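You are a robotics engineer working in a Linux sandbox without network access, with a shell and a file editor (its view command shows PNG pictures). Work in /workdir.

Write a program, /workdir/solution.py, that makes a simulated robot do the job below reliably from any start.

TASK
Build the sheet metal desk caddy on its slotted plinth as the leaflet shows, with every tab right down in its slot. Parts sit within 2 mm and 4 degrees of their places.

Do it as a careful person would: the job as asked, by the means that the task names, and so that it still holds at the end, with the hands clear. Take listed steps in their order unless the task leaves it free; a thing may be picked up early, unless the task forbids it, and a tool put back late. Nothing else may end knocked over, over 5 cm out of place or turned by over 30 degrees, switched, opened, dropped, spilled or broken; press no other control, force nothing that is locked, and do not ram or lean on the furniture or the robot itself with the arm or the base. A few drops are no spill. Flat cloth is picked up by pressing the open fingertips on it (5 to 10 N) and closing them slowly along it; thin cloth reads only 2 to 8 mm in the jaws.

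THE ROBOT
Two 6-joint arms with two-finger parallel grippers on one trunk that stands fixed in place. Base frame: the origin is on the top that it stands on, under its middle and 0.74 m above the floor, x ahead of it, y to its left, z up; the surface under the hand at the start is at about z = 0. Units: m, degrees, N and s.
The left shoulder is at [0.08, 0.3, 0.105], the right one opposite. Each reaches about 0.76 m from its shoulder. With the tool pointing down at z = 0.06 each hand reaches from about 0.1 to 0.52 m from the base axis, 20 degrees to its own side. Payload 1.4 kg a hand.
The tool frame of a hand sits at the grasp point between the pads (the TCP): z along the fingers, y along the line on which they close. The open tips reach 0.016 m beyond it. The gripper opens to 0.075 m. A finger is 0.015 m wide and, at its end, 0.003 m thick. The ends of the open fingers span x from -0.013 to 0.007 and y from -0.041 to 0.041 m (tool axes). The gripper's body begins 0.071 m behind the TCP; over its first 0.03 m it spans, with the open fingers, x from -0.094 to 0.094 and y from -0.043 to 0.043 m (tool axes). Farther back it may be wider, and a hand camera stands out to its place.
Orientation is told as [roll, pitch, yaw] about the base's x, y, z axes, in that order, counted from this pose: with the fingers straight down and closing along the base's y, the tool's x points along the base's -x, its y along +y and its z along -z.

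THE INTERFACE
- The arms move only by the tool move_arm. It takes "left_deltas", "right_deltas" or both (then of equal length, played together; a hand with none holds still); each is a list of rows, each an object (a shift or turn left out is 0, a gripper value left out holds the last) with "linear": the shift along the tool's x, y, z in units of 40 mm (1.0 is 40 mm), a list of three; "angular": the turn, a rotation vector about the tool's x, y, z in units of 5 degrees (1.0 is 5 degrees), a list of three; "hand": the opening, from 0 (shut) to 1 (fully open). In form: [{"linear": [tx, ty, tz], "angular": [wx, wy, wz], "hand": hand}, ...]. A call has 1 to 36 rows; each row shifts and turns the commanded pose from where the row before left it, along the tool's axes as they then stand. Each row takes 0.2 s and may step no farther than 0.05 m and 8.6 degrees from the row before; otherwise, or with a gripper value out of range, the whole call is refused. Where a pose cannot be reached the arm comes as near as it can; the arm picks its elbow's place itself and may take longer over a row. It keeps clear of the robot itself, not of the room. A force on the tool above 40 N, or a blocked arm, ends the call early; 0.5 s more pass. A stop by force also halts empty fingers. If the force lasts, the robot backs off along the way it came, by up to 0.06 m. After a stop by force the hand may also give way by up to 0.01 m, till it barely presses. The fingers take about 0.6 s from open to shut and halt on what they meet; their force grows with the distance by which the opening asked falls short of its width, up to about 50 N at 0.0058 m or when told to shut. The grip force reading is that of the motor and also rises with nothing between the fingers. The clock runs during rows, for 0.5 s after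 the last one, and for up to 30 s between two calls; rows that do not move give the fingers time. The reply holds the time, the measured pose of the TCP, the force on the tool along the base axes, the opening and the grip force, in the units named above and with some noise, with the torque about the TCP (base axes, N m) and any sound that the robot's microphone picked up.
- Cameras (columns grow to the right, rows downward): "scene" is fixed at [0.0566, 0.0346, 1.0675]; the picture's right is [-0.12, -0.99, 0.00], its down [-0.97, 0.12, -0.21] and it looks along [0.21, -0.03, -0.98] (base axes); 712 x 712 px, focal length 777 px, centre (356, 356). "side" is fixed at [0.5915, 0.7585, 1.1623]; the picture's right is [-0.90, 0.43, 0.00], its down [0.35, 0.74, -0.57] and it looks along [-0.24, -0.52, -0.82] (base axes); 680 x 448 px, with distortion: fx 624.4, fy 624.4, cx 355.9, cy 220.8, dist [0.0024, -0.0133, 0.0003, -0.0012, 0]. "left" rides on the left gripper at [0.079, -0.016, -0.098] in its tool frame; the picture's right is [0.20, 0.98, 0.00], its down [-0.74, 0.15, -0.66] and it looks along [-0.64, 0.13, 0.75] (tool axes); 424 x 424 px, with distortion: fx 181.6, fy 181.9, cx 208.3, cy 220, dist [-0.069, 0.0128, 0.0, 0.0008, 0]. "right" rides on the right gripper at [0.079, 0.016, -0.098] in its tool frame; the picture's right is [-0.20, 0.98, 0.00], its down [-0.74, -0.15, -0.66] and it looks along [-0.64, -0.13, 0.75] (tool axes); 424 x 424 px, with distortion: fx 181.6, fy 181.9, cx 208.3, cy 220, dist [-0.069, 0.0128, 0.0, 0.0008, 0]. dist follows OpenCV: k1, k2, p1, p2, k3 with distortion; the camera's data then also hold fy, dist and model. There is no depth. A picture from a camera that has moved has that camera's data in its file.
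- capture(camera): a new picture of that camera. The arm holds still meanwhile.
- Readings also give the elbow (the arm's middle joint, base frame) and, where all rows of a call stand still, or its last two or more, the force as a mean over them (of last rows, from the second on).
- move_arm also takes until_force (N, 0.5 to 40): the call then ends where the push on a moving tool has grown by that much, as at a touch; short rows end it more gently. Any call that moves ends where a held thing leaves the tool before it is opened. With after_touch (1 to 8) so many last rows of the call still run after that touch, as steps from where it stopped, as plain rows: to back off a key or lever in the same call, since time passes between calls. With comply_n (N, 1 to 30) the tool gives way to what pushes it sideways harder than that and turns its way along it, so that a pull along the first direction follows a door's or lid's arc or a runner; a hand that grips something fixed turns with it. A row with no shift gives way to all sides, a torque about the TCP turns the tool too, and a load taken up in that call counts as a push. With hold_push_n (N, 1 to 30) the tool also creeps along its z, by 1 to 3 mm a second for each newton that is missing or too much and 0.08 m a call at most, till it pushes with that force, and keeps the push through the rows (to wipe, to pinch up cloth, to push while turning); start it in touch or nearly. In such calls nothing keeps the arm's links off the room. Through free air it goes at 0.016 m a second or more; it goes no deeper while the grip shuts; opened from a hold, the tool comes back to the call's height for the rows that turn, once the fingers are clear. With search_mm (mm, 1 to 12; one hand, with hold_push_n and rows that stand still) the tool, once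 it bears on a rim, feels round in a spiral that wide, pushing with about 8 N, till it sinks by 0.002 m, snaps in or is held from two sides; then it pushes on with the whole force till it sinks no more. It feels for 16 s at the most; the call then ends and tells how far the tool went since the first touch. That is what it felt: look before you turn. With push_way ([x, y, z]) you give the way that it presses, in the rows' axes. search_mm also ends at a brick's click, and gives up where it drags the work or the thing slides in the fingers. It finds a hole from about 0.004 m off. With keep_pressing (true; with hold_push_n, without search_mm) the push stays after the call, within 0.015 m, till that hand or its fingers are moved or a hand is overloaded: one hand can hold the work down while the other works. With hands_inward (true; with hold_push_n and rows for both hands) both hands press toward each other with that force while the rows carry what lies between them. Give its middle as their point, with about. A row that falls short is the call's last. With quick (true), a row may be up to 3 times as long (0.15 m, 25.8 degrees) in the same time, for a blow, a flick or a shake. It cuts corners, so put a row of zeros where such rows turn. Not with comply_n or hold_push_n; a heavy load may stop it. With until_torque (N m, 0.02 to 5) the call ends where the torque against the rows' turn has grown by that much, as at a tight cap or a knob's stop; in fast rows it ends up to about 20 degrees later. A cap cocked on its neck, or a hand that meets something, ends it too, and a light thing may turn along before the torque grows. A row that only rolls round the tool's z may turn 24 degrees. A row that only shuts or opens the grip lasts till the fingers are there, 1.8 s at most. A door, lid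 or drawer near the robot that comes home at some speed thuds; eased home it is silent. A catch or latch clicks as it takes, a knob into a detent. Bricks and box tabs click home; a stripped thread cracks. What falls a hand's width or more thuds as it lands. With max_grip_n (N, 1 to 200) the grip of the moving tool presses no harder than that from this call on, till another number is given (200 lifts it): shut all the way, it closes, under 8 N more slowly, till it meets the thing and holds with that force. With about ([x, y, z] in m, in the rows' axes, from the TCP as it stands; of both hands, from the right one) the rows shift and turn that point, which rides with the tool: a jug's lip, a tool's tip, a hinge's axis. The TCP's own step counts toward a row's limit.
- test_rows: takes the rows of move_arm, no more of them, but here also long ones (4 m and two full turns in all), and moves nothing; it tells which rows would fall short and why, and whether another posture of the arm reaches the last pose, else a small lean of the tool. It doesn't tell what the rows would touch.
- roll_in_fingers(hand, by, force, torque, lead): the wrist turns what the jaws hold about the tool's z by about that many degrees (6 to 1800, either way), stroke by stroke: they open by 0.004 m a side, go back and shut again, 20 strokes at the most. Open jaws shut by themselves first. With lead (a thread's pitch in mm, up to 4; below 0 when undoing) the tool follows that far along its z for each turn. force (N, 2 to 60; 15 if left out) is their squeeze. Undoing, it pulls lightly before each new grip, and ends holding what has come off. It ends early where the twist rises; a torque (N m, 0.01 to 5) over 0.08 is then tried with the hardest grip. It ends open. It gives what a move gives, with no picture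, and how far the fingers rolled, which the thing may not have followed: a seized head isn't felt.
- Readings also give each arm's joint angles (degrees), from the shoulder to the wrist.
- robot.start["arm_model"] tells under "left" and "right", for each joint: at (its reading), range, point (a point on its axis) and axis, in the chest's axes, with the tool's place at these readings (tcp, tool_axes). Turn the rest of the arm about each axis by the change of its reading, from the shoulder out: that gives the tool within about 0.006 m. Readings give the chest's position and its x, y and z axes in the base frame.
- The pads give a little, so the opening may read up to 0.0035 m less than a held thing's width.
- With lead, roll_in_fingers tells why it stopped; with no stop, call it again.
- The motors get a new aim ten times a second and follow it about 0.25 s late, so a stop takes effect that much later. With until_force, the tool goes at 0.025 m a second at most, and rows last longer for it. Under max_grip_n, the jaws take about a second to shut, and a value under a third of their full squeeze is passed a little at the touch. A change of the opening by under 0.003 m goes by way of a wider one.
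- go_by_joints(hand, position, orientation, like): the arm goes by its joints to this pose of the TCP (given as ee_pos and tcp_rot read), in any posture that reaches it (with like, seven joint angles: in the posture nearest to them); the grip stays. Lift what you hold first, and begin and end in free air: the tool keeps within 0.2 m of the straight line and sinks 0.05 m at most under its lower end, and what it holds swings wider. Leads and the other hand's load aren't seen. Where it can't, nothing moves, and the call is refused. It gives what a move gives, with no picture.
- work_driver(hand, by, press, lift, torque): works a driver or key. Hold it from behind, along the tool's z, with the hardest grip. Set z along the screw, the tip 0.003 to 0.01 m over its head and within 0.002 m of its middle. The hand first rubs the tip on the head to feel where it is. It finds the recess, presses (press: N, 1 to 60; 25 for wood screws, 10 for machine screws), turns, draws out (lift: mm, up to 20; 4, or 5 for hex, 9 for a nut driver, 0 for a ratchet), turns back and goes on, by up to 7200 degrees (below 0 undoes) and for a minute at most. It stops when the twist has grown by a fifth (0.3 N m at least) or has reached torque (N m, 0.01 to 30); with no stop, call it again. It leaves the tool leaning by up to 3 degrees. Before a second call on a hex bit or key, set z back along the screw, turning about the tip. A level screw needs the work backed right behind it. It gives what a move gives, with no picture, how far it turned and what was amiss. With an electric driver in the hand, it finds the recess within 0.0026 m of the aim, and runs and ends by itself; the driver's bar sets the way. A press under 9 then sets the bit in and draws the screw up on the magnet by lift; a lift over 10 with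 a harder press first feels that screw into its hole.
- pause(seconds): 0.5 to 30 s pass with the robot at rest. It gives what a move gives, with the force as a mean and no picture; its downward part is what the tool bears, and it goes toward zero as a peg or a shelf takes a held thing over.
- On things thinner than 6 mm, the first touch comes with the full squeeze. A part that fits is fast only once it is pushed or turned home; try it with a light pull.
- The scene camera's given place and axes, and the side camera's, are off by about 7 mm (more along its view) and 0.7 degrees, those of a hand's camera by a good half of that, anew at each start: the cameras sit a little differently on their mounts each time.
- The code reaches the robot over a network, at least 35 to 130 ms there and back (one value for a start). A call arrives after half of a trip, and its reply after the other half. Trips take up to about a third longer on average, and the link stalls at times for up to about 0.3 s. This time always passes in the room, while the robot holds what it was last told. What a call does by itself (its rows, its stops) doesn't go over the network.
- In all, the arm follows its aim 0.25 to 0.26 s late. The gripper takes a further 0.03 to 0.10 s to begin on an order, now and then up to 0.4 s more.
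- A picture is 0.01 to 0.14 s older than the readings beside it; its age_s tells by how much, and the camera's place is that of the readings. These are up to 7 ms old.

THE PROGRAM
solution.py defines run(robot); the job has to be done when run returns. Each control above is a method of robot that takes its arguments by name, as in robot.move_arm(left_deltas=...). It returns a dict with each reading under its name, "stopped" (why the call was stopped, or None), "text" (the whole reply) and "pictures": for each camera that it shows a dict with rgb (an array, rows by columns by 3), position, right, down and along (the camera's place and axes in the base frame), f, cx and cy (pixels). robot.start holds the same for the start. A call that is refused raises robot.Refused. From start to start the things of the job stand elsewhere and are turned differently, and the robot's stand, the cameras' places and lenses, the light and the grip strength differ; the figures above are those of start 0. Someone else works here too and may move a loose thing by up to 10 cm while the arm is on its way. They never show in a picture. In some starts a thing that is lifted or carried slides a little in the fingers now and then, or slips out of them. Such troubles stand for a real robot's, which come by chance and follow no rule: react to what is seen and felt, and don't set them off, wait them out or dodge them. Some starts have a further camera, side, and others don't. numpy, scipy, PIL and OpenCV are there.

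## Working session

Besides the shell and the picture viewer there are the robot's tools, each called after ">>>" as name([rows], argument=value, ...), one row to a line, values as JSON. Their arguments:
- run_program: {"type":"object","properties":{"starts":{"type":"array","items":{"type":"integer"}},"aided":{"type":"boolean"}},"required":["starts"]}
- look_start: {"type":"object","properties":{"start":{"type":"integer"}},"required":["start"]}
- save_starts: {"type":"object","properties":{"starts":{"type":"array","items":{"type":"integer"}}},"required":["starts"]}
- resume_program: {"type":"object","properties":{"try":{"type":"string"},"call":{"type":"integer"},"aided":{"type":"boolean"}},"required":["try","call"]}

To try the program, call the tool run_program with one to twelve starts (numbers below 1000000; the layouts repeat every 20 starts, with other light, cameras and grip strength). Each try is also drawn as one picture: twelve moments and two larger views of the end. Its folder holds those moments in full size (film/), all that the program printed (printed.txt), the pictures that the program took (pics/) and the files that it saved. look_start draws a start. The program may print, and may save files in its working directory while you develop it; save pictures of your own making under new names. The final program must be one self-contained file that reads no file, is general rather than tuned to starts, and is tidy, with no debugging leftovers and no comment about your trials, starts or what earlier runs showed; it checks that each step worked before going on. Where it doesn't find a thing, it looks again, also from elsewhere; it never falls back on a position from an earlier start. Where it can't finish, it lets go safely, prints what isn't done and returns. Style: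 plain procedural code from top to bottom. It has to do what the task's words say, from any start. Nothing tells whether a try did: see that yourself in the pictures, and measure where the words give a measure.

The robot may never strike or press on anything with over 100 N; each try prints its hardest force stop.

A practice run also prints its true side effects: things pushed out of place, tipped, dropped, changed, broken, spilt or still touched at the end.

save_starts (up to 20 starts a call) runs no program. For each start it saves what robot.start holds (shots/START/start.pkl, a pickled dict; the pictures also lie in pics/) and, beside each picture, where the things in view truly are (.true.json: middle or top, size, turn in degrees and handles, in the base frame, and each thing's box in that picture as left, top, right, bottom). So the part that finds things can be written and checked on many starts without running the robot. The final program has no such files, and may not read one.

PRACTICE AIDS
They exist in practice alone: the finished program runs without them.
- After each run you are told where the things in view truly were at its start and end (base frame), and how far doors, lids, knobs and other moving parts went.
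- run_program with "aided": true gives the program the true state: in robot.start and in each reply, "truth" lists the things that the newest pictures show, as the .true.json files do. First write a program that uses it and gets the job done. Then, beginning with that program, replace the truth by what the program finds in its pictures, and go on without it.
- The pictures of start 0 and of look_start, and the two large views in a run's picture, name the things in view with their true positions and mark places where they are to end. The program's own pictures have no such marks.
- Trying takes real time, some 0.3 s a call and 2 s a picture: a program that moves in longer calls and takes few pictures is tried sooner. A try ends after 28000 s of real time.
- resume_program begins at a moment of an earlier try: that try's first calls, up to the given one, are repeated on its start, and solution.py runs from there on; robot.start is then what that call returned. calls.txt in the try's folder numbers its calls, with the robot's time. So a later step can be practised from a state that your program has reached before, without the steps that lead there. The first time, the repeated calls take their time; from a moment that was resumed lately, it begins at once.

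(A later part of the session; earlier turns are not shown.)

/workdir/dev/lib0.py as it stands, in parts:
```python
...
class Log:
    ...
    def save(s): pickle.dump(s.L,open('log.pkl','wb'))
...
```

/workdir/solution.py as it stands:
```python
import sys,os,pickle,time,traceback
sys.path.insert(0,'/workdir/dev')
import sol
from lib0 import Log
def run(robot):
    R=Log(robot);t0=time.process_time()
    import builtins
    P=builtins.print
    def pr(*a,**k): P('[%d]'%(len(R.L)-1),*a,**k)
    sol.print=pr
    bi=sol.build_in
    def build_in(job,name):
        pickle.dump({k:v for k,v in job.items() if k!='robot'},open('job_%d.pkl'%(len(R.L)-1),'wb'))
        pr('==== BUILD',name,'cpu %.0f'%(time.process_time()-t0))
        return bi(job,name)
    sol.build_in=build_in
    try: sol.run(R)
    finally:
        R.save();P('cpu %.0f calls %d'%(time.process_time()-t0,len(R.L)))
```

>>> run_program(starts=[4,5,6,7,8,9,10,11])

```text
start 4: the program ran to its end; ended at 441 s after 293 calls; force stops 0; side effects: none; picture: runs/018_start4/film.png
truly, at the start (base frame, m): slotted plinth middle [0.325, -0.037, 0.009], turned -89.0 degrees; tall letter pocket middle [0.451, 0.324, 0.047], turned 31.0 degrees; note pocket middle [0.429, -0.271, 0.029], turned 158.0 degrees; tall pen tube middle [0.204, -0.342, 0.049], turned -97.0 degrees; middle pen tube middle [0.248, 0.122, 0.039], turned -155.0 degrees; short pen tube middle [0.187, -0.418, 0.029], turned -167.0 degrees; clip well middle [0.217, -0.094, 0.016], turned -47.0 degrees; ticket pocket middle [0.165, 0.048, 0.023], turned 2.0 degrees; leaflet middle [0.542, 0.035, 0.133], turned -94.0 degrees
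truly, at the end (base frame, m): slotted plinth middle [0.325, -0.037, 0.009], turned -89.0 degrees; tall letter pocket middle [0.35, 0.021, 0.057], turned -89.0 degrees; note pocket middle [0.303, 0.02, 0.039], turned -89.0 degrees; tall pen tube middle [0.356, -0.049, 0.059], turned 2.0 degrees; middle pen tube middle [0.357, -0.084, 0.049], turned -89.0 degrees; short pen tube middle [0.358, -0.12, 0.039], turned 91.0 degrees; clip well middle [0.301, -0.056, 0.026], turned -89.0 degrees; ticket pocket middle [0.301, -0.113, 0.033], turned -89.0 degrees
]
[260] DEV seated after 1 misses
[261] DEV gap 4.5 0.8462322401598622
[264] DEV left 0.60 0.80 122
[264] DEV asm 0.68 0.89 561 [-0.29  1.2  -0.62  0.26  0.07 -0.25]
[264] DEV check [ 1.29  0.22 -0.49  0.24 -0.63  0.27] [ 1.38  0.25 -0.49]
[264] ==== BUILD ticket pocket cpu 66
[265] DEV travel right 2 [-4.73  2.42  0.35 -0.51  0.13 -0.64]
[266] DEV confirm ticket pocket 0.95 [-0.     -0.0018  0.    ]
[266] DEV stage 2 5 0.9919707962286747
[266] DEV plan ticket pocket right 0.002 [ 24.   -10.25  32.94   5.89  -5.89  89.86] True t 404.8
[266] DEV gap 8.0 8.0
[267] DEV travel right 1 [ 0.15 -5.18 -4.61  0.19 -0.48  1.07]
[268] DEV pick 0.97 0.90 [-3.96  1.68  2.09  1.06  0.32  0.78]
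[270] DEV pick 0.96 0.93 [-4.28  2.15  2.09  0.97  0.3   1.14]
[272] DEV down [-0.98  0.19 -1.91  0.2  -0.4  -0.21]
[274] DEV lifted 0.0011
[275] DEV fresh 0.73 0.94 166 None
[275] DEV held 0.73 0.94 166 [ 1.32 -0.11 -0.72 -0.12 -0.12 -0.09]
[275] DEV stage 2 1 0.12514699
[275] DEV goes to True [ 0.302 -0.115  0.018] 0.1
[276] DEV travel right 3 [ 0.6   2.38 -5.34 -0.67 -0.3  -0.31]
[277] DEV held 0.73 0.95 169 [ 0.44  0.03 -0.24  0.   -0.22  0.12]
[277] DEV asm 0.68 0.90 700 [ 1.59 -1.34 -2.04 -0.05 -0.24 -0.05]
[277] DEV sight [ 1.88 -4.15 29.71  0.48  0.82  0.21] tips [ 1.77 -4.08 29.71] F [1.4 0.  1.5]
[278] DEV hover [ 0.92 -0.46 14.39 -0.44 -0.05 -0.31]
[279] DEV   bear 9.4 sank 6.3 [ 0.6 -0.1  5.1]
[280] DEV   bear 3.5 sank 0.1 [0.8 0.6 5.2]
[281] DEV held 0.70 0.94 151 [-0.09  0.05  0.11  0.04 -0.04  0.05]
[281] DEV asm 0.67 0.87 545 [-1.33  1.16 -2.25 -0.13 -0.24  0.23]
[281] DEV sight [-0.37  1.35  7.87 -0.    0.1  -0.49] tips [-0.39  1.35  7.87] F [0.8 0.6 5.2]
[281] DEV miss [-0.38  1.26] step [ 0.27 -0.74] lift 15.7
[282] DEV   up [ 0.39 -0.67 12.28 -0.12 -0.5  -0.27]
[284] DEV   bear 5.4 sank 5.4 [2.1 1.9 1.6]
[285] DEV   bear 3.5 sank 3.2 [ 1.5 -0.2 -0.3]
[286] DEV   bear 3.5 sank 2.7 [-0.5  0.9  0. ]
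[287] DEV   bear 3.5 sank 0.4 [0.4 0.6 5. ]
[288] DEV held 0.68 0.94 117 [-0.15  0.03 -0.02  0.02  0.09 -0.08]
[288] DEV asm 0.65 0.86 482 [-1.2   2.92 -2.36 -0.07 -0.18 -0.14]
[288] DEV sight [ 0.6   0.35 -0.08  0.03 -0.28 -0.01] tips [ 0.64  0.36 -0.08] F [0.4 0.6 5. ]
[288] DEV seated after 1 misses
[289] DEV gap 6.5 6.5
[292] DEV left 0.69 0.88 155
[292] DEV asm 0.69 0.90 728 [-2.06  1.61 -1.65 -0.04 -0.24  0.12]
[292] DEV check [ 0.61  0.44 -0.15  0.82 -0.16  0.28] [ 0.63  0.55 -0.15]
[293] DEV travel right 1 [-0.1  -1.48  0.46 -0.33  0.02  0.27]
cpu 71 calls 294

start 5: the program ran to its end; ended at 444 s after 271 calls; force stops 0; side effects: none; picture: runs/018_start5/film.png
truly, at the start (base frame, m): slotted plinth middle [0.175, -0.106, 0.009], turned -179.0 degrees; tall letter pocket middle [0.295, 0.047, 0.047], turned 101.0 degrees; note pocket middle [0.229, -0.368, 0.029], turned -142.0 degrees; tall pen tube middle [0.29, -0.449, 0.049], turned 103.0 degrees; middle pen tube middle [0.144, 0.182, 0.039], turned -158.0 degrees; short pen tube middle [0.162, -0.203, 0.029], turned -178.0 degrees; clip well middle [0.412, 0.122, 0.016], turned -59.0 degrees; ticket pocket middle [0.182, -0.502, 0.023], turned 101.0 degrees; leaflet middle [0.479, -0.204, 0.133], turned -92.0 degrees; longest green die segment middle [0.303, 0.59, 0.044], turned -90.0 degrees; end stop middle [0.218, 0.578, 0.047], turned -90.0 degrees; spacer block middle [0.302, 0.652, 0.035], turned -90.0 degrees; short green die segment middle [0.217, 0.642, 0.044], turned -90.0 degrees; longest blue die segment middle [0.303, 0.713, 0.044], turned -90.0 degrees; middle green die segment middle [0.217, 0.7, 0.044], turned -90.0 degrees
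truly, at the end (base frame, m): slotted plinth middle [0.175, -0.106, 0.009], turned -179.0 degrees; tall letter pocket middle [0.234, -0.131, 0.057], turned -179.0 degrees; note pocket middle [0.233, -0.083, 0.039], turned -179.0 degrees; tall pen tube middle [0.164, -0.137, 0.059], turned -179.0 degrees; middle pen tube middle [0.128, -0.138, 0.049], turned 91.0 degrees; short pen tube middle [0.092, -0.138, 0.039], turned 1.0 degrees; clip well middle [0.157, -0.081, 0.026], turned -179.0 degrees; ticket pocket middle [0.1, -0.08, 0.033], turned -179.0 degrees; end stop middle [0.218, 0.578, 0.047], turned -90.0 degrees; leaflet middle [0.479, -0.204, 0.133], turned -92.0 degrees; longest green die segment middle [0.303, 0.59, 0.044], turned -90.0 degrees; short green die segment middle [0.217, 0.642, 0.044], turned -90.0 degrees; spacer block middle [0.302, 0.652, 0.035], turned -90.0 degrees; middle green die segment middle [0.217, 0.7, 0.044], turned -90.0 degrees; longest blue die segment middle [0.303, 0.713, 0.044], turned -90.0 degrees
.  -0. -90.] True t 369.2
[229] DEV gap 8.0 8.0
[230] DEV travel right 1 [ 0.3  -2.11 -3.45  0.11 -0.47  1.05]
[231] DEV pick 0.98 0.94 [-1.56  0.6  -1.09 -0.09  0.72 -0.42]
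[233] DEV down [-0.72 -0.02 -2.79  0.17 -0.25 -0.36]
[235] DEV lifted 0.0492
[236] DEV fresh 0.71 0.88 154 None
[236] DEV held 0.71 0.88 154 [-0.68 -0.19  0.19  0.34 -0.23  0.68]
[236] DEV stage 2 1 inf
[236] DEV stage 370 1 4.1832523
[236] DEV goes to False [ 0.23  -0.36   0.008] 4.2
[238] DEV travel right 6 [ 0.3   0.07  0.28 -0.36  0.1   0.16]
[239] DEV held 0.69 0.96 168 [ 0.09  0.04 -0.03  0.05 -0.11 -0.02]
[242] DEV   bear 6.0 sank 5.4 [1.1 0.9 1.3]
[243] DEV   bear 3.5 sank 1.0 [ 0.5 -0.3  5.2]
[244] DEV   bear 3.5 sank 0.3 [1.1 0.6 9.4]
[245] DEV gap 8.0 8.0
[248] DEV travel right 1 [-0.56  1.65  0.33 -0.14 -0.07  0.02]
[249] DEV confirm ticket pocket 0.00 0.0
[249] DEV stage 2 6 1.1028187274932861
[249] DEV plan ticket pocket right 0.05 [  0.   0.  33.  -0.  -0. -90.] True t 406.1
[249] DEV gap 8.0 8.0
[250] DEV travel right 1 [ 0.16 -2.3  -4.38  0.17 -0.57 -0.36]
[251] DEV pick 0.98 0.94 [-0.73 -0.58 -0.23  0.08  0.81  0.04]
[253] DEV down [ 0.07  1.04  0.31 -0.07  0.28 -0.03]
[255] DEV lifted 0.049
[256] DEV fresh 0.67 0.95 165 None
[256] DEV held 0.67 0.95 165 [ 0.11 -0.08  0.21  0.49 -0.2   0.22]
[256] DEV stage 2 1 1.363728
[256] DEV goes to True [ 0.102 -0.086  0.018] 1.4
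[258] DEV travel right 7 [-0.04 -0.2  -0.87  0.19  0.33  0.12]
[259] DEV held 0.70 0.90 157 [ 0.23 -0.05 -0.39  0.16  0.02  0.17]
[259] DEV asm 0.75 0.90 740 [ 5.37 -4.51 -0.47 -0.46  0.08  0.1 ]
[259] DEV sight [-0.6   0.35 23.67  0.84  0.26 -0.29] tips [-0.64  0.47 23.67] F [0.4 1.5 0.9]
[260] DEV hover [ 0.18  0.32 15.45  0.33 -0.02  0.2 ]
[261] DEV   bear 10.4 sank 9.7 [-0.8  1.4  0.6]
[262] DEV   bear 3.5 sank 4.1 [ 0.  -1.9 -0.9]
[263] DEV   bear 3.5 sank 1.4 [0.3 0.5 3.3]
[264] DEV   bear 3.5 sank 0.2 [-0.3  1.7  4.8]
[265] DEV fresh 0.61 0.84 125 was 0.60
[265] DEV held 0.60 0.85 126 [-0.24  0.03  0.32 -0.03 -0.02 -0.03]
[265] DEV asm 0.74 0.89 509 [-0.55  0.41 -0.97 -0.47 -0.08 -0.42]
[265] DEV sight [-0.11 -0.14 -0.14 -0.04  0.22  0.52] tips [-0.14 -0.14 -0.14] F [-0.3  1.7  4.8]
[265] DEV seated after 0 misses
[267] DEV gap 2.5 -0.7199075576171179
[270] DEV left 0.68 0.84 150
[270] DEV asm 0.75 0.90 812 [-1.65  0.35 -0.01 -0.38  0.08  0.19]
[270] DEV check [-0.16 -0.15 -0.55  0.05  0.14  0.66] [-0.17 -0.14 -0.55]
[271] DEV travel right 3 [-3.29  2.5   0.99 -0.52  0.03 -0.27]
cpu 83 calls 272

start 6: the program ran to its end; ended at 508 s after 342 calls; force stops 0; side effects: none; picture: runs/018_start6/film.png
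truly, at the start (base frame, m): slotted plinth middle [0.276, -0.024, 0.009], turned -60.0 degrees; tall letter pocket middle [0.354, 0.235, 0.047], turned -68.0 degrees; note pocket middle [0.359, -0.303, 0.029], turned 45.0 degrees; tall pen tube middle [0.45, -0.045, 0.049], turned 63.0 degrees; middle pen tube middle [0.25, 0.242, 0.039], turned -1.0 degrees; short pen tube middle [0.415, -0.209, 0.029], turned -126.0 degrees; clip well middle [0.477, 0.41, 0.016], turned 133.0 degrees; ticket pocket middle [0.424, -0.428, 0.023], turned -156.0 degrees; leaflet middle [0.618, -0.023, 0.133], turned -89.0 degrees
truly, at the end (base frame, m): slotted plinth middle [0.276, -0.024, 0.009], turned -60.0 degrees; tall letter pocket middle [0.27, 0.04, 0.057], turned -60.0 degrees; note pocket middle [0.228, 0.016, 0.039], turned -60.0 degrees; tall pen tube middle [0.308, -0.019, 0.059], turned 120.0 degrees; middle pen tube middle [0.326, -0.05, 0.049], turned 30.0 degrees; short pen tube middle [0.344, -0.081, 0.039], turned -150.0 degrees; clip well middle [0.263, -0.052, 0.026], turned 120.0 degrees; ticket pocket middle [0.29, -0.102, 0.033], turned -60.0 degrees
.89  -5.89  89.86] True t 456.7
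[308] DEV gap 8.0 8.0
[309] DEV travel right 1 [ 1.58 -1.44 -1.23  0.04 -0.01 -0.43]
[310] DEV pick 0.97 0.88 [ 3.9   3.63 -3.75  1.06 -1.37 -0.2 ]
[312] DEV pick 0.97 0.84 [ 3.36  3.48 -4.08  1.33 -1.19 -0.2 ]
[314] DEV down [ 0.05 -0.04 -2.33 -0.4  -0.24  0.09]
[316] DEV lifted 0.0008
[317] DEV fresh 0.62 0.88 156 None
[317] DEV held 0.62 0.88 156 [ 2.02 -0.24 -0.4   0.08 -0.57 -0.05]
[317] DEV stage 2 1 0.120432936
[317] DEV goes to True [ 0.286 -0.102  0.018] 0.1
[318] DEV travel right 2 [ 0.81 -2.92 -0.48  0.89 -0.2   0.17]
[319] DEV held 0.65 0.84 149 [-0.2  -0.09 -0.43 -0.05  0.33 -0.02]
[319] DEV asm 0.57 0.84 724 [ 1.64 -1.68 -3.01  0.2  -0.6   0.74]
[319] DEV sight [ 7.65 -4.39 24.99 -0.47 -0.18 -1.05] tips [ 7.67 -4.46 24.99] F [-1.7 -1.6 -1.4]
[320] DEV hover [-0.6   1.16 18.83  0.26  0.07  0.09]
[321] DEV hover [ 0.45 -0.52 12.78  0.06  0.18 -0.1 ]
[322] DEV   bear 7.8 sank 4.7 [ 0.1 -0.4  2.3]
[323] DEV   bear 3.5 sank 0.3 [ 0.6 -1.   5.8]
[324] DEV held 0.63 0.87 138 [ 0.41  0.15  0.24 -0.01 -0.53  0.23]
[324] DEV asm 0.57 0.78 517 [-2.34  3.47 -3.7   0.45 -0.66 -0.13]
[324] DEV sight [ 0.09 -0.27  8.27  0.57  0.2  -0.06] tips [ 0.06 -0.19  8.27] F [ 0.6 -1.   5.8]
[324] DEV miss [ 0.05 -0.09] step [-0.04  0.49] lift 16.2
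[325] DEV   up [-1.07 -1.23 15.92 -0.06 -0.49 -0.25]
[327] DEV   bear 8.7 sank 4.3 [ 0.6 -0.1  3.3]
[328] DEV   bear 3.5 sank 0.2 [0.6 0.8 6.2]
[329] DEV held 0.62 0.86 137 [-0.01 -0.03  0.04 -0.06 -0.05 -0.08]
[329] DEV asm 0.58 0.79 518 [-2.14  3.74 -3.66  0.47 -0.64 -0.02]
[329] DEV sight [-1.15  0.28  8.23  0.    0.03  0.29] tips [-1.15  0.28  8.23] F [0.6 0.8 6.2]
[329] DEV miss [-1.16  0.41] step [0.81 0.13] lift 16.8
[330] DEV   up [-0.44 -1.9  12.19 -0.54 -0.67 -0.29]
[332] DEV   bear 5.0 sank 4.1 [0.8 0.4 0.4]
[333] DEV   bear 3.5 sank 3.2 [ 0.3 -0.5  0.6]
[334] DEV   bear 3.5 sank 2.2 [0.9 0.3 0.9]
[335] DEV   bear 3.5 sank 0.5 [-0.5 -0.1  2.8]
[336] DEV held 0.60 0.90 112 [-0.2   0.11  0.15  0.15  0.25 -0.09]
[336] DEV asm 0.56 0.79 482 [-2.54  3.89 -3.45  0.48 -0.48  0.05]
[336] DEV sight [ 0.24 -1.45  0.57 -0.3  -0.51 -0.04] tips [ 0.31 -1.5   0.57] F [-0.5 -0.1  2.8]
[336] DEV seated after 2 misses
[338] DEV gap 6.5 6.221826800314163
[341] DEV left 0.60 0.75 118
[341] DEV asm 0.57 0.82 687 [-1.48  2.86 -2.59  0.3  -0.67  0.02]
[341] DEV check [-0.19 -0.01 -0.22  0.59 -0.11  0.49] [-0.18  0.07 -0.22]
[342] DEV travel right 1 [-0.29 -0.49  1.48 -0.6   0.41  0.48]
cpu 92 calls 343

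start 7: the program ran to its end; ended at 907 s after 797 calls; force stops 0; side effects: dc clips is still touched; picture: runs/018_start7/film.png
truly, at the start (base frame, m): slotted plinth middle [0.326, -0.05, 0.009], turned 3.0 degrees; tall letter pocket middle [0.362, 0.143, 0.047], turned 80.0 degrees; note pocket middle [0.425, -0.363, 0.029], turned -11.0 degrees; tall pen tube middle [0.3, -0.197, 0.049], turned 77.0 degrees; middle pen tube middle [0.216, 0.129, 0.039], turned -93.0 degrees; short pen tube middle [0.456, -0.257, 0.029], turned -70.0 degrees; clip well middle [0.432, 0.127, 0.016], turned 163.0 degrees; ticket pocket middle [0.148, -0.221, 0.023], turned -168.0 degrees; leaflet middle [0.615, -0.036, 0.133], turned -91.0 degrees; end stop middle [0.318, 0.628, 0.047], turned -90.0 degrees; longest green die segment middle [0.403, 0.64, 0.044], turned -90.0 degrees
truly, at the end (base frame, m): slotted plinth middle [0.326, -0.05, 0.009], turned 3.0 degrees; tall letter pocket middle [0.266, -0.027, 0.057], turned 3.0 degrees; note pocket middle [0.269, -0.075, 0.039], turned 3.0 degrees; tall pen tube middle [0.336, -0.018, 0.059], turned 94.0 degrees; middle pen tube middle [0.372, -0.016, 0.049], turned -176.0 degrees; short pen tube middle [0.408, -0.014, 0.039], turned 3.0 degrees; clip well middle [0.286, 0.403, 0.272], turned -157.0 degrees; ticket pocket middle [0.148, -0.221, 0.023], turned -168.0 degrees; end stop middle [0.318, 0.628, 0.047], turned -90.0 degrees; longest green die segment middle [0.403, 0.64, 0.044], turned -90.0 degrees
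 18.53  0.57  0.79 -0.31]
[770] DEV   bear 12.1 sank 5.9 [-2.2  3.8  1.4]
[771] DEV   bear 3.5 sank -0.1 [ 0.3 -1.9  3.8]
[772] DEV held 0.58 0.79 31 [-1.1   0.02 -0.08  0.02  1.28  0.19]
[772] DEV asm 0.72 0.93 396 [-0.48 -0.39  0.29  0.04  0.01 -0.02]
[772] DEV sight [-2.8   0.99  7.49  0.8  -0.08 -0.07] tips [-2.79  1.1   7.49] F [ 0.3 -1.9  3.8]
[772] DEV miss [-2.41  1.22] step [ 1.41 -0.99] lift 14.3
[773] DEV   up [-1.66 -2.23 11.14  0.1  -0.9  -0.51]
[775] DEV   bear 4.6 sank 4.7 [ 1.3 -1.4  1.5]
[776] DEV   bear 3.5 sank 2.3 [ 1.4 -2.5  2.1]
[777] DEV   bear 3.5 sank 0.3 [ 1.5 -1.7  4.1]
[778] DEV fresh 0.57 0.65 13 was 0.42
[778] DEV held 0.42 0.86 18 [ 0.19 -0.09 -0.58 -0.07 -0.32 -0.14]
[779] The clip well: it doesn't show in the fingers as it did.
[779] DEV stage 3 1 1.5601426
[779] DEV goes to True [ 0.335 -0.075  0.018] 1.6
[780] DEV travel left 1 [ 0.14 -1.5  -1.35  0.17 -0.2  -0.03]
[781] DEV held 0.60 0.87 85 [-0.42 -0.12 -0.02  0.03  0.26 -0.17]
[781] DEV asm 0.73 0.92 527 [-0.07  0.33  1.19  0.1  -0.02  0.  ]
[781] DEV sight [-6.54  5.61 22.4   0.25  0.03  0.1 ] tips [-6.54  5.65 22.4 ] F [ 2.4 -1.9  0.7]
[782] DEV hover [ 0.11 -1.18 12.02 -0.55 -0.43  0.07]
[783] DEV   bear 7.0 sank 4.6 [ 1.2 -1.5  1.8]
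[784] DEV   bear 3.5 sank 0.3 [ 1.6 -2.5  2.8]
[785] DEV fresh 0.56 0.77 23 was 0.50
[785] DEV held 0.50 0.77 24 [ 0.6  -0.03 -0.55 -0.08 -0.23  0.08]
[785] DEV asm 0.72 0.94 382 [-0.92 -1.01  1.01 -0.01  0.08  0.03]
[785] DEV sight [ 0.57 -0.55  8.   -0.1   0.23 -0.02] tips [ 0.54 -0.57  8.  ] F [ 1.6 -2.5  2.8]
[785] DEV miss [ 0.58 -0.56] step [-0.68  0.25] lift 12.5
[786] DEV   up [-0.63 -2.4  18.73 -0.11 -0.41 -0.29]
[788] DEV   bear 11.7 sank 4.3 [ 3.2 -4.4  5.2]
[789] DEV   bear 3.5 sank 0.5 [-0.5 -0.2  4. ]
[790] DEV held 0.60 0.83 24 [ 0.1   0.09  0.51 -0.07 -0.92  0.01]
[790] DEV asm 0.74 0.95 384 [-0.43 -0.19  0.25  0.05  0.08  0.03]
[790] DEV sight [-0.29 -2.01  7.62 -0.06  1.22 -0.37] tips [-0.46 -2.02  7.62] F [-0.5 -0.2  4. ]
[790] DEV miss [-0.03 -1.9 ] step [-0.26  1.19] lift 14.6
[791] DEV   up [-0.69 -0.34 13.89 -0.   -0.2  -0.22]
[793] DEV   bear 7.3 sank 5.1 [ 2.1 -2.8  2.3]
[794] DEV   bear 3.5 sank 0.4 [ 2.7 -3.9  4.1]
[795] DEV fresh 0.54 0.64 14 was 0.46
[795] DEV held 0.46 0.73 16 [ 0.15  0.02  0.74 -0.03 -0.7  -0.03]
[796] The clip well: it doesn't show in the fingers as it did.
[796] Not done: the clip well won't go into its seat
[797] DEV travel left 2 [-0.78 -2.16 -1.76  0.13  0.33  0.41]
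cpu 117 calls 798

start 8: the program ran to its end; ended at 380 s after 275 calls; force stops 0; side effects: none; picture: runs/018_start8/film.png
truly, at the start (base frame, m): slotted plinth middle [0.364, -0.107, 0.009], turned -90.0 degrees; tall letter pocket middle [0.479, 0.192, 0.047], turned -127.0 degrees; note pocket middle [0.319, -0.427, 0.029], turned -108.0 degrees; tall pen tube middle [0.42, -0.577, 0.049], turned -39.0 degrees; middle pen tube middle [0.183, -0.065, 0.039], turned 49.0 degrees; short pen tube middle [0.347, -0.333, 0.029], turned 166.0 degrees; clip well middle [0.346, 0.061, 0.016], turned 5.0 degrees; ticket pocket middle [0.191, -0.24, 0.023], turned -8.0 degrees; leaflet middle [0.576, -0.187, 0.133], turned -88.0 degrees; end stop middle [0.318, 0.628, 0.047], turned -90.0 degrees; longest green die segment middle [0.403, 0.64, 0.044], turned -90.0 degrees
truly, at the end (base frame, m): slotted plinth middle [0.364, -0.107, 0.009], turned -90.0 degrees; tall letter pocket middle [0.391, -0.05, 0.057], turned -90.0 degrees; note pocket middle [0.343, -0.049, 0.039], turned -91.0 degrees; tall pen tube middle [0.395, -0.12, 0.059], turned 88.0 degrees; middle pen tube middle [0.395, -0.155, 0.049], turned -1.0 degrees; short pen tube middle [0.394, -0.191, 0.039], turned 180.0 degrees; clip well middle [0.339, -0.125, 0.026], turned 89.0 degrees; ticket pocket middle [0.337, -0.182, 0.033], turned -90.0 degrees; end stop middle [0.318, 0.628, 0.047], turned -90.0 degrees; leaflet middle [0.576, -0.187, 0.133], turned -88.0 degrees
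EV hover [ 0.75  0.44 16.87  0.02  0.08 -0.55]
[246] DEV   bear 11.9 sank 8.8 [ 0.5 -0.7  2.1]
[247] DEV   bear 3.5 sank 0.2 [ 1.8 -0.2  6.1]
[248] DEV held 0.70 0.95 153 [-0.15 -0.02 -0.06  0.04  0.21 -0.05]
[248] DEV asm 0.74 0.95 672 [-2.61 -0.59 -1.47  0.3  -0.53  0.31]
[248] DEV sight [ 1.63  4.18  8.13  0.55  0.03 -0.69] tips [1.62 4.26 8.13] F [ 1.8 -0.2  6.1]
[248] DEV miss [1.62 4.3 ] step [-1.13 -2.73] lift 16.6
[249] DEV   up [ 0.66 -0.87 14.63 -0.45 -1.   -0.99]
[251] DEV   bear 7.5 sank 5.3 [0.7 1.  1.2]
[252] DEV   bear 3.5 sank 0.4 [ 0.6 -0.7  4.7]
[253] DEV held 0.71 0.95 152 [ 0.04  0.03 -0.03 -0.1  -0.08  0.02]
[253] DEV asm 0.73 0.94 640 [ 0.25  1.91 -1.43  0.28 -0.55 -0.29]
[253] DEV sight [-0.89  1.06  7.95  0.43 -0.23 -0.3 ] tips [-0.86  1.13  7.95] F [ 0.6 -0.7  4.7]
[253] DEV miss [-0.86  1.03] step [ 0.6  -0.44] lift 15.0
[254] DEV   up [-0.85 -1.06 13.26 -0.24 -0.57 -0.12]
[256] DEV   bear 6.3 sank 4.0 [ 0.1 -0.5  1.9]
[257] DEV   bear 3.5 sank 0.3 [1.2 0.5 7.7]
[258] DEV held 0.71 0.93 137 [ 0.04  0.02  0.11  0.02 -0.11  0.02]
[258] DEV asm 0.72 0.94 642 [-1.6   1.44 -1.49  0.28 -0.48  0.09]
[258] DEV sight [ 0.18  1.16  7.94  0.27 -0.12 -0.28] tips [0.2  1.2  7.94] F [1.2 0.5 7.7]
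[258] DEV miss [0.2  1.13] step [-0.14 -0.65] lift 18.7
[259] DEV   up [ 0.49 -1.57 16.69 -0.39 -0.66 -0.23]
[261] DEV   bear 9.8 sank 7.6 [0.1 0.9 0.1]
[262] DEV   bear 3.5 sank 0.8 [-0.9  0.8  4.5]
[263] DEV held 0.72 0.97 151 [-0.04  0.01 -0.04  0.04  0.07  0.  ]
[263] DEV asm 0.73 0.94 638 [-0.38  1.86 -1.39  0.31 -0.59 -0.13]
[263] DEV sight [-1.23  0.99  7.84  0.11 -0.08 -0.06] tips [-1.22  1.    7.84] F [-0.9  0.8  4.5]
[263] DEV miss [-1.22  0.88] step [ 0.85 -0.48] lift 14.8
[264] DEV   up [ 0.19 -2.13 14.23 -0.35 -0.61 -0.01]
[266] DEV   bear 7.4 sank 6.5 [0.9 0.  1.2]
[267] DEV   bear 3.5 sank 3.8 [0.7 0.3 1. ]
[268] DEV   bear 3.5 sank 2.8 [ 0.5 -0.8  0.3]
[269] DEV   bear 3.5 sank 0.2 [ 0.8 -1.   5.1]
[270] DEV held 0.72 0.92 108 [-0.11  0.01  0.05  0.05  0.06 -0.03]
[270] DEV asm 0.73 0.93 584 [-1.43  0.91 -1.2   0.26 -0.4   0.19]
[270] DEV sight [ 0.42 -0.04  0.08 -0.09 -0.2  -0.17] tips [ 0.45 -0.05  0.08] F [ 0.8 -1.   5.1]
[270] DEV seated after 4 misses
[271] DEV gap 7.5 7.281814610821237
[274] DEV left 0.72 0.92 167
[274] DEV asm 0.73 0.93 753 [-0.17  2.08 -0.1   0.31 -0.37  0.  ]
[274] DEV check [ 0.35 -0.4   0.23  0.51 -0.07 -0.49] [ 0.36 -0.33  0.23]
[275] DEV travel right 1 [-0.68  1.76 -0.1  -0.03 -0.02  0.24]
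cpu 54 calls 276

start 9: the program ran to its end; ended at 178 s after 84 calls; force stops 0; side effects: none; picture: runs/018_start9/film.png
truly, at the start (base frame, m): slotted plinth middle [0.267, -0.002, 0.009], turned 168.0 degrees; tall letter pocket middle [0.318, 0.154, 0.047], turned -4.0 degrees; note pocket middle [0.414, -0.349, 0.029], turned 141.0 degrees; tall pen tube middle [0.398, -0.137, 0.049], turned 40.0 degrees; middle pen tube middle [0.405, 0.314, 0.039], turned -58.0 degrees; short pen tube middle [0.254, -0.336, 0.029], turned 22.0 degrees; clip well middle [0.249, 0.229, 0.016], turned -118.0 degrees; ticket pocket middle [0.234, -0.177, 0.023], turned 30.0 degrees; leaflet middle [0.567, 0.007, 0.133], turned -89.0 degrees
truly, at the end (base frame, m): slotted plinth middle [0.267, -0.002, 0.009], turned 168.0 degrees; tall letter pocket middle [0.318, 0.154, 0.047], turned -4.0 degrees; note pocket middle [0.414, -0.349, 0.029], turned 141.0 degrees; tall pen tube middle [0.398, -0.137, 0.049], turned 40.0 degrees; middle pen tube middle [0.405, 0.314, 0.039], turned -58.0 degrees; short pen tube middle [0.254, -0.336, 0.029], turned 22.0 degrees; clip well middle [0.249, 0.229, 0.016], turned -118.0 degrees; ticket pocket middle [0.234, -0.177, 0.023], turned 30.0 degrees
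[71] The tall letter pocket: things don't stand as they did.
[72] DEV travel left 1 [ 0.64 -1.38 -0.57 -0.47 -0.01 -0.41]
[73] DEV confirm tall letter pocket 0.98 [0.0055 0.0003 0.    ]
[73] DEV confirm note pocket 0.98 [-0.  0.  0.]
[73] DEV confirm tall pen tube 0.99 [-0.  0.  0.]
[73] DEV confirm middle pen tube 0.99 [-0. -0.  0.]
[73] DEV confirm short pen tube 0.98 [ 0.0018 -0.0001  0.    ]
[73] DEV confirm ticket pocket 0.97 [ 0.0018 -0.0001  0.    ]
[73] DEV stage 2 1 2.0122429696951727
[73] DEV plan tall letter pocket left 0.002 [42.   -7.35 79.94  5.89 -5.89 89.86] True t 153.4
[73] DEV gap 8.0 8.0
[74] DEV travel left 1 [-0.63  2.61 -1.06  0.04  0.07  0.39]
[75] DEV lost clip well None
[75] DEV pick 0.98 0.89 [ 0.87  0.77 -1.82  0.03  0.38  0.33]
[75] The tall letter pocket: things don't stand as they did.
[76] DEV travel left 1 [ 0.27 -3.1   1.4  -0.43  0.14  0.13]
[77] DEV confirm tall letter pocket 0.98 [0.0036 0.0002 0.    ]
[77] DEV confirm note pocket 0.98 [-0.  0.  0.]
[77] DEV confirm tall pen tube 0.99 [-0.  0.  0.]
[77] DEV confirm middle pen tube 0.99 [-0. -0.  0.]
[77] DEV confirm short pen tube 0.98 [ 0.0018 -0.0001  0.    ]
[77] DEV confirm ticket pocket 0.97 [ 0.0018 -0.0001  0.    ]
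[77] DEV stage 2 1 2.0251479713354925
[77] DEV plan tall letter pocket left 0.002 [42.   -7.35 79.94  5.89 -5.89 89.86] True t 161.5
[77] DEV gap 8.0 8.0
[78] DEV travel left 1 [-0.07  0.62 -5.89  0.76  0.67  0.21]
[79] DEV lost clip well None
[79] DEV pick 0.98 0.85 [-1.61  1.08 -2.25  0.23  0.44 -0.6 ]
[79] The tall letter pocket: things don't stand as they did.
[80] DEV travel left 1 [-0.06 -1.5   0.75 -1.08  0.1  -0.35]
[81] DEV confirm tall letter pocket 0.98 [0.0055 0.0003 0.    ]
[81] DEV confirm note pocket 0.98 [-0.  0.  0.]
[81] DEV confirm tall pen tube 0.99 [-0.  0.  0.]
[81] DEV confirm middle pen tube 0.99 [-0. -0.  0.]
[81] DEV confirm short pen tube 0.98 [ 0.0018 -0.0001  0.    ]
[81] DEV confirm ticket pocket 0.97 [ 0.0018 -0.0001  0.    ]
[81] DEV stage 2 1 2.0032227603827337
[81] DEV plan tall letter pocket left 0.002 [42.   -7.35 79.94  5.89 -5.89 89.86] True t 169.6
[81] DEV gap 8.0 8.0
[82] DEV travel left 1 [ 2.36  3.48 -2.52  0.24  0.42  0.82]
[83] DEV lost clip well None
[83] DEV pick 0.98 0.87 [ 0.05  0.14 -1.64  0.16  0.31  0.06]
[83] The tall letter pocket: things don't stand as they did.
[83] Not done: the tall letter pocket won't go into its seat
[84] DEV travel left 1 [-0.25 -1.43  1.54 -0.79  0.34 -0.4 ]
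cpu 24 calls 85

start 10: the program ran to its end; ended at 671 s after 503 calls; force stops 0; side effects: none; picture: runs/018_start10/film.png
truly, at the start (base frame, m): slotted plinth middle [0.388, -0.077, 0.009], turned 110.0 degrees; tall letter pocket middle [0.338, 0.122, 0.047], turned 69.0 degrees; note pocket middle [0.315, -0.294, 0.029], turned -61.0 degrees; tall pen tube middle [0.193, -0.144, 0.049], turned -39.0 degrees; middle pen tube middle [0.239, 0.233, 0.039], turned -168.0 degrees; short pen tube middle [0.469, -0.314, 0.029], turned -39.0 degrees; clip well middle [0.453, 0.164, 0.016], turned -28.0 degrees; ticket pocket middle [0.192, -0.373, 0.023], turned 109.0 degrees; leaflet middle [0.607, -0.069, 0.133], turned -89.0 degrees
truly, at the end (base frame, m): slotted plinth middle [0.388, -0.077, 0.009], turned 110.0 degrees; tall letter pocket middle [0.383, -0.14, 0.057], turned 110.0 degrees; note pocket middle [0.428, -0.124, 0.039], turned 110.0 degrees; tall pen tube middle [0.355, -0.076, 0.059], turned -70.0 degrees; middle pen tube middle [0.343, -0.042, 0.049], turned -160.0 degrees; short pen tube middle [0.331, -0.008, 0.039], turned 20.0 degrees; clip well middle [0.405, -0.052, 0.026], turned -70.0 degrees; ticket pocket middle [0.388, 0.003, 0.033], turned 110.0 degrees

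[474] DEV lifted 0.0488
[475] DEV fresh 0.63 0.93 161 None
[475] DEV held 0.63 0.93 161 [-0.17 -0.14 -0.46  0.54 -0.23 -0.05]
[475] DEV stage 2 1 1.2183495
[475] DEV goes to True [ 0.393 -0.001  0.018] 1.2
[477] DEV travel right 7 [-0.11 -0.19 -3.73 -0.2  -0.42 -0.42]
[478] DEV held 0.71 0.94 169 [ 0.18 -0.03 -0.19  0.28 -0.02  0.23]
[478] DEV asm 0.74 0.92 599 [ 5.32 -1.26 -0.05 -0.58 -0.34  0.52]
[478] DEV sight [ 0.03 -3.47 24.69  0.12  0.47 -0.34] tips [-0.04 -3.45 24.69] F [3.8 3.7 0.6]
[479] DEV hover [-0.91  0.92  8.42  1.09  0.83 -0.28]
[480] DEV   bear 3.4 sank 0.3 [3.  2.1 1.7]
[481] DEV   bear 3.5 sank -0.0 [5.2 3.7 3.2]
[482] DEV held 0.71 0.92 142 [ 0.06 -0.04 -0.08  0.02  0.03  0.01]
[482] DEV asm 0.72 0.88 482 [-0.52 -0.36 -0.04 -0.64 -0.49 -0.15]
[482] DEV sight [-0.84  1.62  8.16  0.71  0.68 -0.2 ] tips [-0.93  1.72  8.16] F [5.2 3.7 3.2]
[482] DEV miss [-0.93  1.75] step [ 0.65 -1.51] lift 13.1
[483] DEV   up [ 4.56  1.32 17.35  0.1   0.73  0.08]
[485] DEV   bear 10.2 sank 4.9 [2.9 2.8 3.1]
[486] DEV   bear 3.5 sank 0.3 [2.8 1.9 4.3]
[487] DEV held 0.69 0.92 142 [-0.02 -0.   -0.03 -0.08 -0.09 -0.03]
[487] DEV asm 0.71 0.89 462 [-0.94 -0.22 -0.32 -0.48 -0.47 -0.2 ]
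[487] DEV sight [ 4.04  0.42  8.   -0.58  0.05  0.45] tips [4.04 0.34 8.  ] F [2.8 1.9 4.3]
[487] DEV miss [4.05 0.38] step [-2.83 -0.55] lift 14.5
[488] DEV   up [ 2.85  1.49 14.02 -0.21  0.48  0.1 ]
[490] DEV   bear 7.0 sank 4.4 [1.3 1.8 3.2]
[491] DEV   bear 3.5 sank 0.1 [3.1 3.4 5.5]
[492] DEV held 0.67 0.92 143 [-0.03  0.    0.06  0.07  0.05  0.02]
[492] DEV asm 0.72 0.88 477 [-0.75 -0.25 -0.49 -0.5  -0.42 -0.02]
[492] DEV sight [ 0.92 -0.15  7.99 -0.16  0.15 -0.01] tips [ 0.9  -0.18  7.99] F [3.1 3.4 5.5]
[492] DEV miss [ 0.9  -0.15] step [-0.77 -0.17] lift 15.9
[493] DEV   up [ 1.1   1.03 14.9   0.12  0.47 -0.25]
[495] DEV   bear 7.9 sank 6.3 [0.9 0.8 0.5]
[496] DEV   bear 3.5 sank 4.5 [1.5 1.5 0.7]
[497] DEV   bear 3.5 sank 0.4 [-1.9 -0.6  2.4]
[498] DEV held 0.66 0.92 138 [ 0.01  0.03 -0.02 -0.   -0.04  0.01]
[498] DEV asm 0.72 0.88 449 [-0.76 -0.32 -0.38 -0.48 -0.35 -0.02]
[498] DEV sight [-0.28 -0.16  0.17  0.13  0.11  0.06] tips [-0.3  -0.14  0.17] F [-1.9 -0.6  2.4]
[498] DEV seated after 3 misses
[499] DEV gap 2.5 2.5
[502] DEV left 0.68 0.90 152
[502] DEV asm 0.74 0.90 642 [-0.11 -0.21 -0.05 -0.52 -0.25  0.15]
[502] DEV check [-0.24  0.33 -0.27  0.43  0.3   0.25] [-0.28  0.39 -0.27]
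[503] DEV travel right 1 [-2.11  1.25 -2.28  0.1  -0.22  0.31]
cpu 154 calls 504

start 11: the program ran to its end; ended at 497 s after 338 calls; force stops 0; side effects: dc tube low is still touched; picture: runs/018_start11/film.png
truly, at the start (base frame, m): slotted plinth middle [0.26, 0.015, 0.009], turned -26.0 degrees; tall letter pocket middle [0.41, 0.375, 0.047], turned -110.0 degrees; note pocket middle [0.468, -0.236, 0.029], turned -123.0 degrees; tall pen tube middle [0.141, -0.182, 0.049], turned 124.0 degrees; middle pen tube middle [0.357, 0.201, 0.039], turned 5.0 degrees; short pen tube middle [0.269, -0.148, 0.029], turned 81.0 degrees; clip well middle [0.293, 0.192, 0.016], turned 18.0 degrees; ticket pocket middle [0.285, -0.396, 0.023], turned 173.0 degrees; leaflet middle [0.542, 0.069, 0.133], turned -86.0 degrees
truly, at the end (base frame, m): slotted plinth middle [0.26, 0.015, 0.009], turned -26.0 degrees; tall letter pocket middle [0.219, 0.064, 0.057], turned -25.0 degrees; note pocket middle [0.198, 0.02, 0.039], turned -26.0 degrees; tall pen tube middle [0.284, 0.038, 0.059], turned 64.0 degrees; middle pen tube middle [0.317, 0.022, 0.049], turned -117.0 degrees; short pen tube middle [0.266, -0.363, 0.262], turned -107.0 degrees; clip well middle [0.293, 0.192, 0.016], turned 18.0 degrees; ticket pocket middle [0.285, -0.396, 0.023], turned 173.0 degrees
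4  0.26  0.45  0.06] tips [-2.15 10.5  26.74] F [ 0.7  1.5 -1. ]
[311] DEV hover [ 0.85  2.69 13.6   0.02 -0.21  0.2 ]
[312] DEV hover [ 0.65  0.99 13.03 -0.11  0.01 -0.16]
[313] DEV   bear 8.0 sank 5.6 [2.2 1.3 1. ]
[314] DEV   bear 3.5 sank 0.3 [-0.5 -0.9  1.4]
[315] DEV   bear 3.5 sank -0.1 [4.2 3.  3.9]
[316] DEV fresh 0.38 0.49 18 was 0.34
[316] DEV held 0.34 0.40 16 [-0.15  0.04  0.07  0.    0.13  0.07]
[317] The short pen tube: it doesn't show in the fingers as it did.
[317] DEV stage 5 3 1.7147397
[317] DEV goes to True [0.363 0.009 0.018] 1.7
[318] DEV travel right 1 [2.19 0.72 0.95 0.02 0.06 0.28]
[319] DEV held 0.63 0.82 76 [-0.03  0.01  0.03 -0.01  0.   -0.  ]
[319] DEV asm 0.71 0.88 357 [-0.78 -0.11 -0.73  0.    0.12  0.03]
[319] DEV sight [-1.56 10.93 21.69  0.05  0.06 -0.25] tips [-1.57 10.94 21.69] F [-2.1 -1.3 -1.5]
[320] DEV hover [ 0.77  2.05 13.05 -0.37 -0.82  0.48]
[321] DEV hover [-0.7  -0.58 14.35  0.19  0.21  0.15]
[322] DEV   bear 9.4 sank 6.2 [3.1 2.8 2.6]
[323] DEV   bear 3.5 sank 0.2 [1.8 1.1 3.2]
[324] DEV fresh 0.42 0.50 17 was 0.35
[324] DEV held 0.35 0.41 17 [-0.14  0.03  0.07  0.01  0.14  0.07]
[325] The short pen tube: it doesn't show in the fingers as it did.
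[325] DEV stage 5 3 1.7162153
[325] DEV goes to True [0.363 0.01  0.018] 1.7
[326] DEV travel right 1 [ 0.69  1.09 -0.81 -0.19 -0.05  0.22]
[327] DEV held 0.64 0.82 77 [ 0.03  0.01 -0.04  0.   -0.01 -0.01]
[327] DEV asm 0.71 0.89 364 [-0.02 -0.26 -0.76  0.05  0.11 -0.  ]
[327] DEV sight [-2.02 10.98 23.57  0.1   0.24 -0.15] tips [-2.06 10.99 23.57] F [-1.4 -1.5 -2.1]
[328] DEV hover [ 0.55  1.39 13.19 -0.27 -0.51 -0.01]
[329] DEV   bear 8.2 sank 5.3 [3.1 1.9 4. ]
[330] DEV   bear 3.5 sank 0.0 [4.3 3.4 4.1]
[331] DEV fresh 0.42 0.57 23 was 0.39
[331] DEV held 0.39 0.57 25 [-0.15  0.02  0.07 -0.    0.13  0.08]
[331] DEV asm 0.70 0.84 346 [-1.6   0.41 -0.88  0.03  0.18  0.16]
[331] DEV sight [ 1.51  3.6   7.8  -0.2  -0.2  -0.3 ] tips [1.54 3.57 7.8 ] F [4.3 3.4 4.1]
[331] DEV miss [1.52 3.45] step [-1.06 -2.13] lift 14.4
[332] DEV   up [-0.76  0.1  17.74  0.44 -0.27 -0.36]
[334] DEV   bear 10.9 sank 6.9 [-0.5 -0.3  2.7]
[335] DEV   bear 3.5 sank -0.4 [4.2 2.9 4.4]
[336] DEV fresh 0.41 0.53 19 was 0.34
[336] DEV held 0.34 0.37 16 [-0.01  0.01  0.02  0.01  0.01  0.01]
[337] The short pen tube: it doesn't show in the fingers as it did.
[337] Not done: the short pen tube won't go into its seat
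[338] DEV travel right 1 [ 0.63 -0.41 -0.66  0.43  0.25  0.4 ]
cpu 112 calls 339
```

```bash
cd /workdir; cat > dev/wrap.py <<'E'
import sys,os,pickle,time,traceback,io
sys.path.insert(0,'/workdir/dev')
import sol
from lib0 import Log
def run(robot):
    R=Log(robot);t0=time.process_time()
    import builtins,collections
    P=builtins.print;F=open('dev.txt','w');said=[]
    def pr(*a,**k):
        P('[%d]'%(len(R.L)-1),*a,file=F,flush=True)
        if not str(a[0]).startswith(('DEV','====')): said.append('[%d] '%(len(R.L)-1)+' '.join(map(str,a)))
    sol.print=pr
    def dump(job): pickle.dump({k:v for k,v in job.items() if k!='robot'},open('job_%d.pkl'%(len(R.L)-1),'wb'))
    bi=sol.build_in
    def build_in(job,name):
        dump(job)
        pr('==== BUILD',name,'cpu %.0f'%(time.process_time()-t0))
        return bi(job,name)
    sol.build_in=build_in
    for f in ('hover','locate_parts'):
        def g(job,*a,_f=getattr(sol,f),**k): dump(job);return _f(job,*a,**k)
        setattr(sol,f,g)
    if os.path.exists('/workdir/dev/inject.py'):
        import inject;inject.install(sol,R,pr)
    try: sol.run(R)
    finally:
        R.save();P('\n'.join(said[:8]+(['...']+said[-2:] if len(said)>10 else said[8:])));P('cpu %.0f calls %d'%(time.process_time()-t0,len(R.L)))
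E
cp dev/wrap.py solution.py
for s in 4 5 6 7 8 9 10 11; do echo == $s; grep -h "\] The\|slipped\|stopped\|Not done\|no route\|DEV lost" runs/018_start$s/printed.txt | cut -c1-120| head -12; grep -h "seated after" runs/018_start$s/printed.txt | awk '{printf "%s ",$5}'; echo; grep -h "DEV fresh" runs/018_start$s/printed.txt | awk '$7=="was" && $4-$8>0.1 {printf "%s(%s>%s) ",$1,$8,$4}'; echo; done; grep -h "confirm" runs/018*/printed.txt | awk '{for(i=1;i<=NF;i++) if($i ~ /^[01]\.[0-9][0-9]$/){print $4,$i; break}}' | sort | uniq -c | awk '$3<0.93'
```

```text
== 4
[55] DEV lost note pocket None
[55] The note pocket: it doesn't show where it was.
[96] DEV lost short pen tube None
[96] The tall pen tube: things don't stand as they did.
[102] DEV lost short pen tube None
[102] The tall pen tube: things don't stand as they did.
[108] DEV lost short pen tube None
[108] The tall pen tube: things don't stand as they did.
[114] DEV lost short pen tube None
[114] The tall pen tube: things don't stand as they did.
[120] DEV lost short pen tube None
[120] The tall pen tube: things don't stand as they did.
1 3 2 2 2 1 1 

== 5
1 4 1 2 1 0 0 

== 6
[184] The tall pen tube: it came out of its slots again.
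1 2 11 2 2 1 0 2 

== 7
[186] The tall pen tube: its tabs didn't find their slots.
[257] The tall pen tube: its tabs didn't find their slots.
[332] The tall pen tube: its tabs didn't find their slots.
[469] The short pen tube: its tabs didn't find their slots.
[541] The short pen tube: its tabs didn't find their slots.
[609] The clip well: it doesn't show in the fingers as it did.
[616] The clip well: it doesn't show in the fingers as it did.
[634] The clip well: it doesn't show in the fingers as it did.
[651] The clip well: it doesn't show in the fingers as it did.
[663] The clip well: it doesn't show in the fingers as it did.
[673] The clip well: it doesn't show in the fingers as it did.
[684] The clip well: it doesn't show in the fingers as it did.
4 3 3 0 2 
[133](0.59>0.76) [334](0.47>0.85) [401](0.38>0.50) [406](0.41>0.59) [622](0.21>0.56) [662](0.44>0.58) [778](0.42>0.57) 
== 8
[166] The short pen tube: things don't stand as they did.
0 1 7 2 1 2 4 

== 9
[23] DEV lost clip well None
[23] The tall letter pocket: things don't stand as they did.
[27] DEV lost clip well None
[27] The tall letter pocket: things don't stand as they did.
[31] DEV lost clip well None
[31] The tall letter pocket: things don't stand as they did.
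[35] DEV lost clip well None
[35] The tall letter pocket: things don't stand as they did.
[39] DEV lost clip well None
[39] The tall letter pocket: things don't stand as they did.
[43] DEV lost clip well None
[43] The tall letter pocket: things don't stand as they did.


== 10
[178] The short pen tube: it doesn't show in the fingers as it did.
[186] The short pen tube: it doesn't show in the fingers as it did.
[198] The short pen tube: it doesn't show in the fingers as it did.
[211] The short pen tube: it doesn't show in the fingers as it did.
[218] The short pen tube: it doesn't show in the fingers as it did.
[226] The short pen tube: it doesn't show in the fingers as it did.
[234] The short pen tube: it doesn't show in the fingers as it did.
[241] The short pen tube: it doesn't show in the fingers as it did.
[250] The short pen tube: it doesn't show in the fingers as it did.
[323] The short pen tube: its tabs didn't find their slots.
[336] The short pen tube: it doesn't show in the fingers as it did.
[411] The short pen tube: its tabs didn't find their slots.
1 3 7 0 0 0 3 
[177](0.37>0.48) [257](0.37>0.48) 
== 11
[219] The short pen tube: it doesn't show in the fingers as it did.
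[238] The short pen tube: it doesn't show in the fingers as it did.
[246] The short pen tube: it doesn't show in the fingers as it did.
[254] The short pen tube: it doesn't show in the fingers as it did.
[263] The short pen tube: it doesn't show in the fingers as it did.
[271] The short pen tube: it doesn't show in the fingers as it did.
[279] The short pen tube: it doesn't show in the fingers as it did.
[287] The short pen tube: it doesn't show in the fingers as it did.
[300] The short pen tube: it doesn't show in the fingers as it did.
[308] The short pen tube: it doesn't show in the fingers as it did.
[317] The short pen tube: it doesn't show in the fingers as it did.
[325] The short pen tube: it doesn't show in the fingers as it did.
0 4 0 2 
[54](0.43>0.78) [106](0.54>0.75) 
      1 note 0.77
      1 note 0.91
      1 short 0.66
      1 short 0.69
      2 short 0.77
      1 short 0.78
      1 ticket 0.00
```

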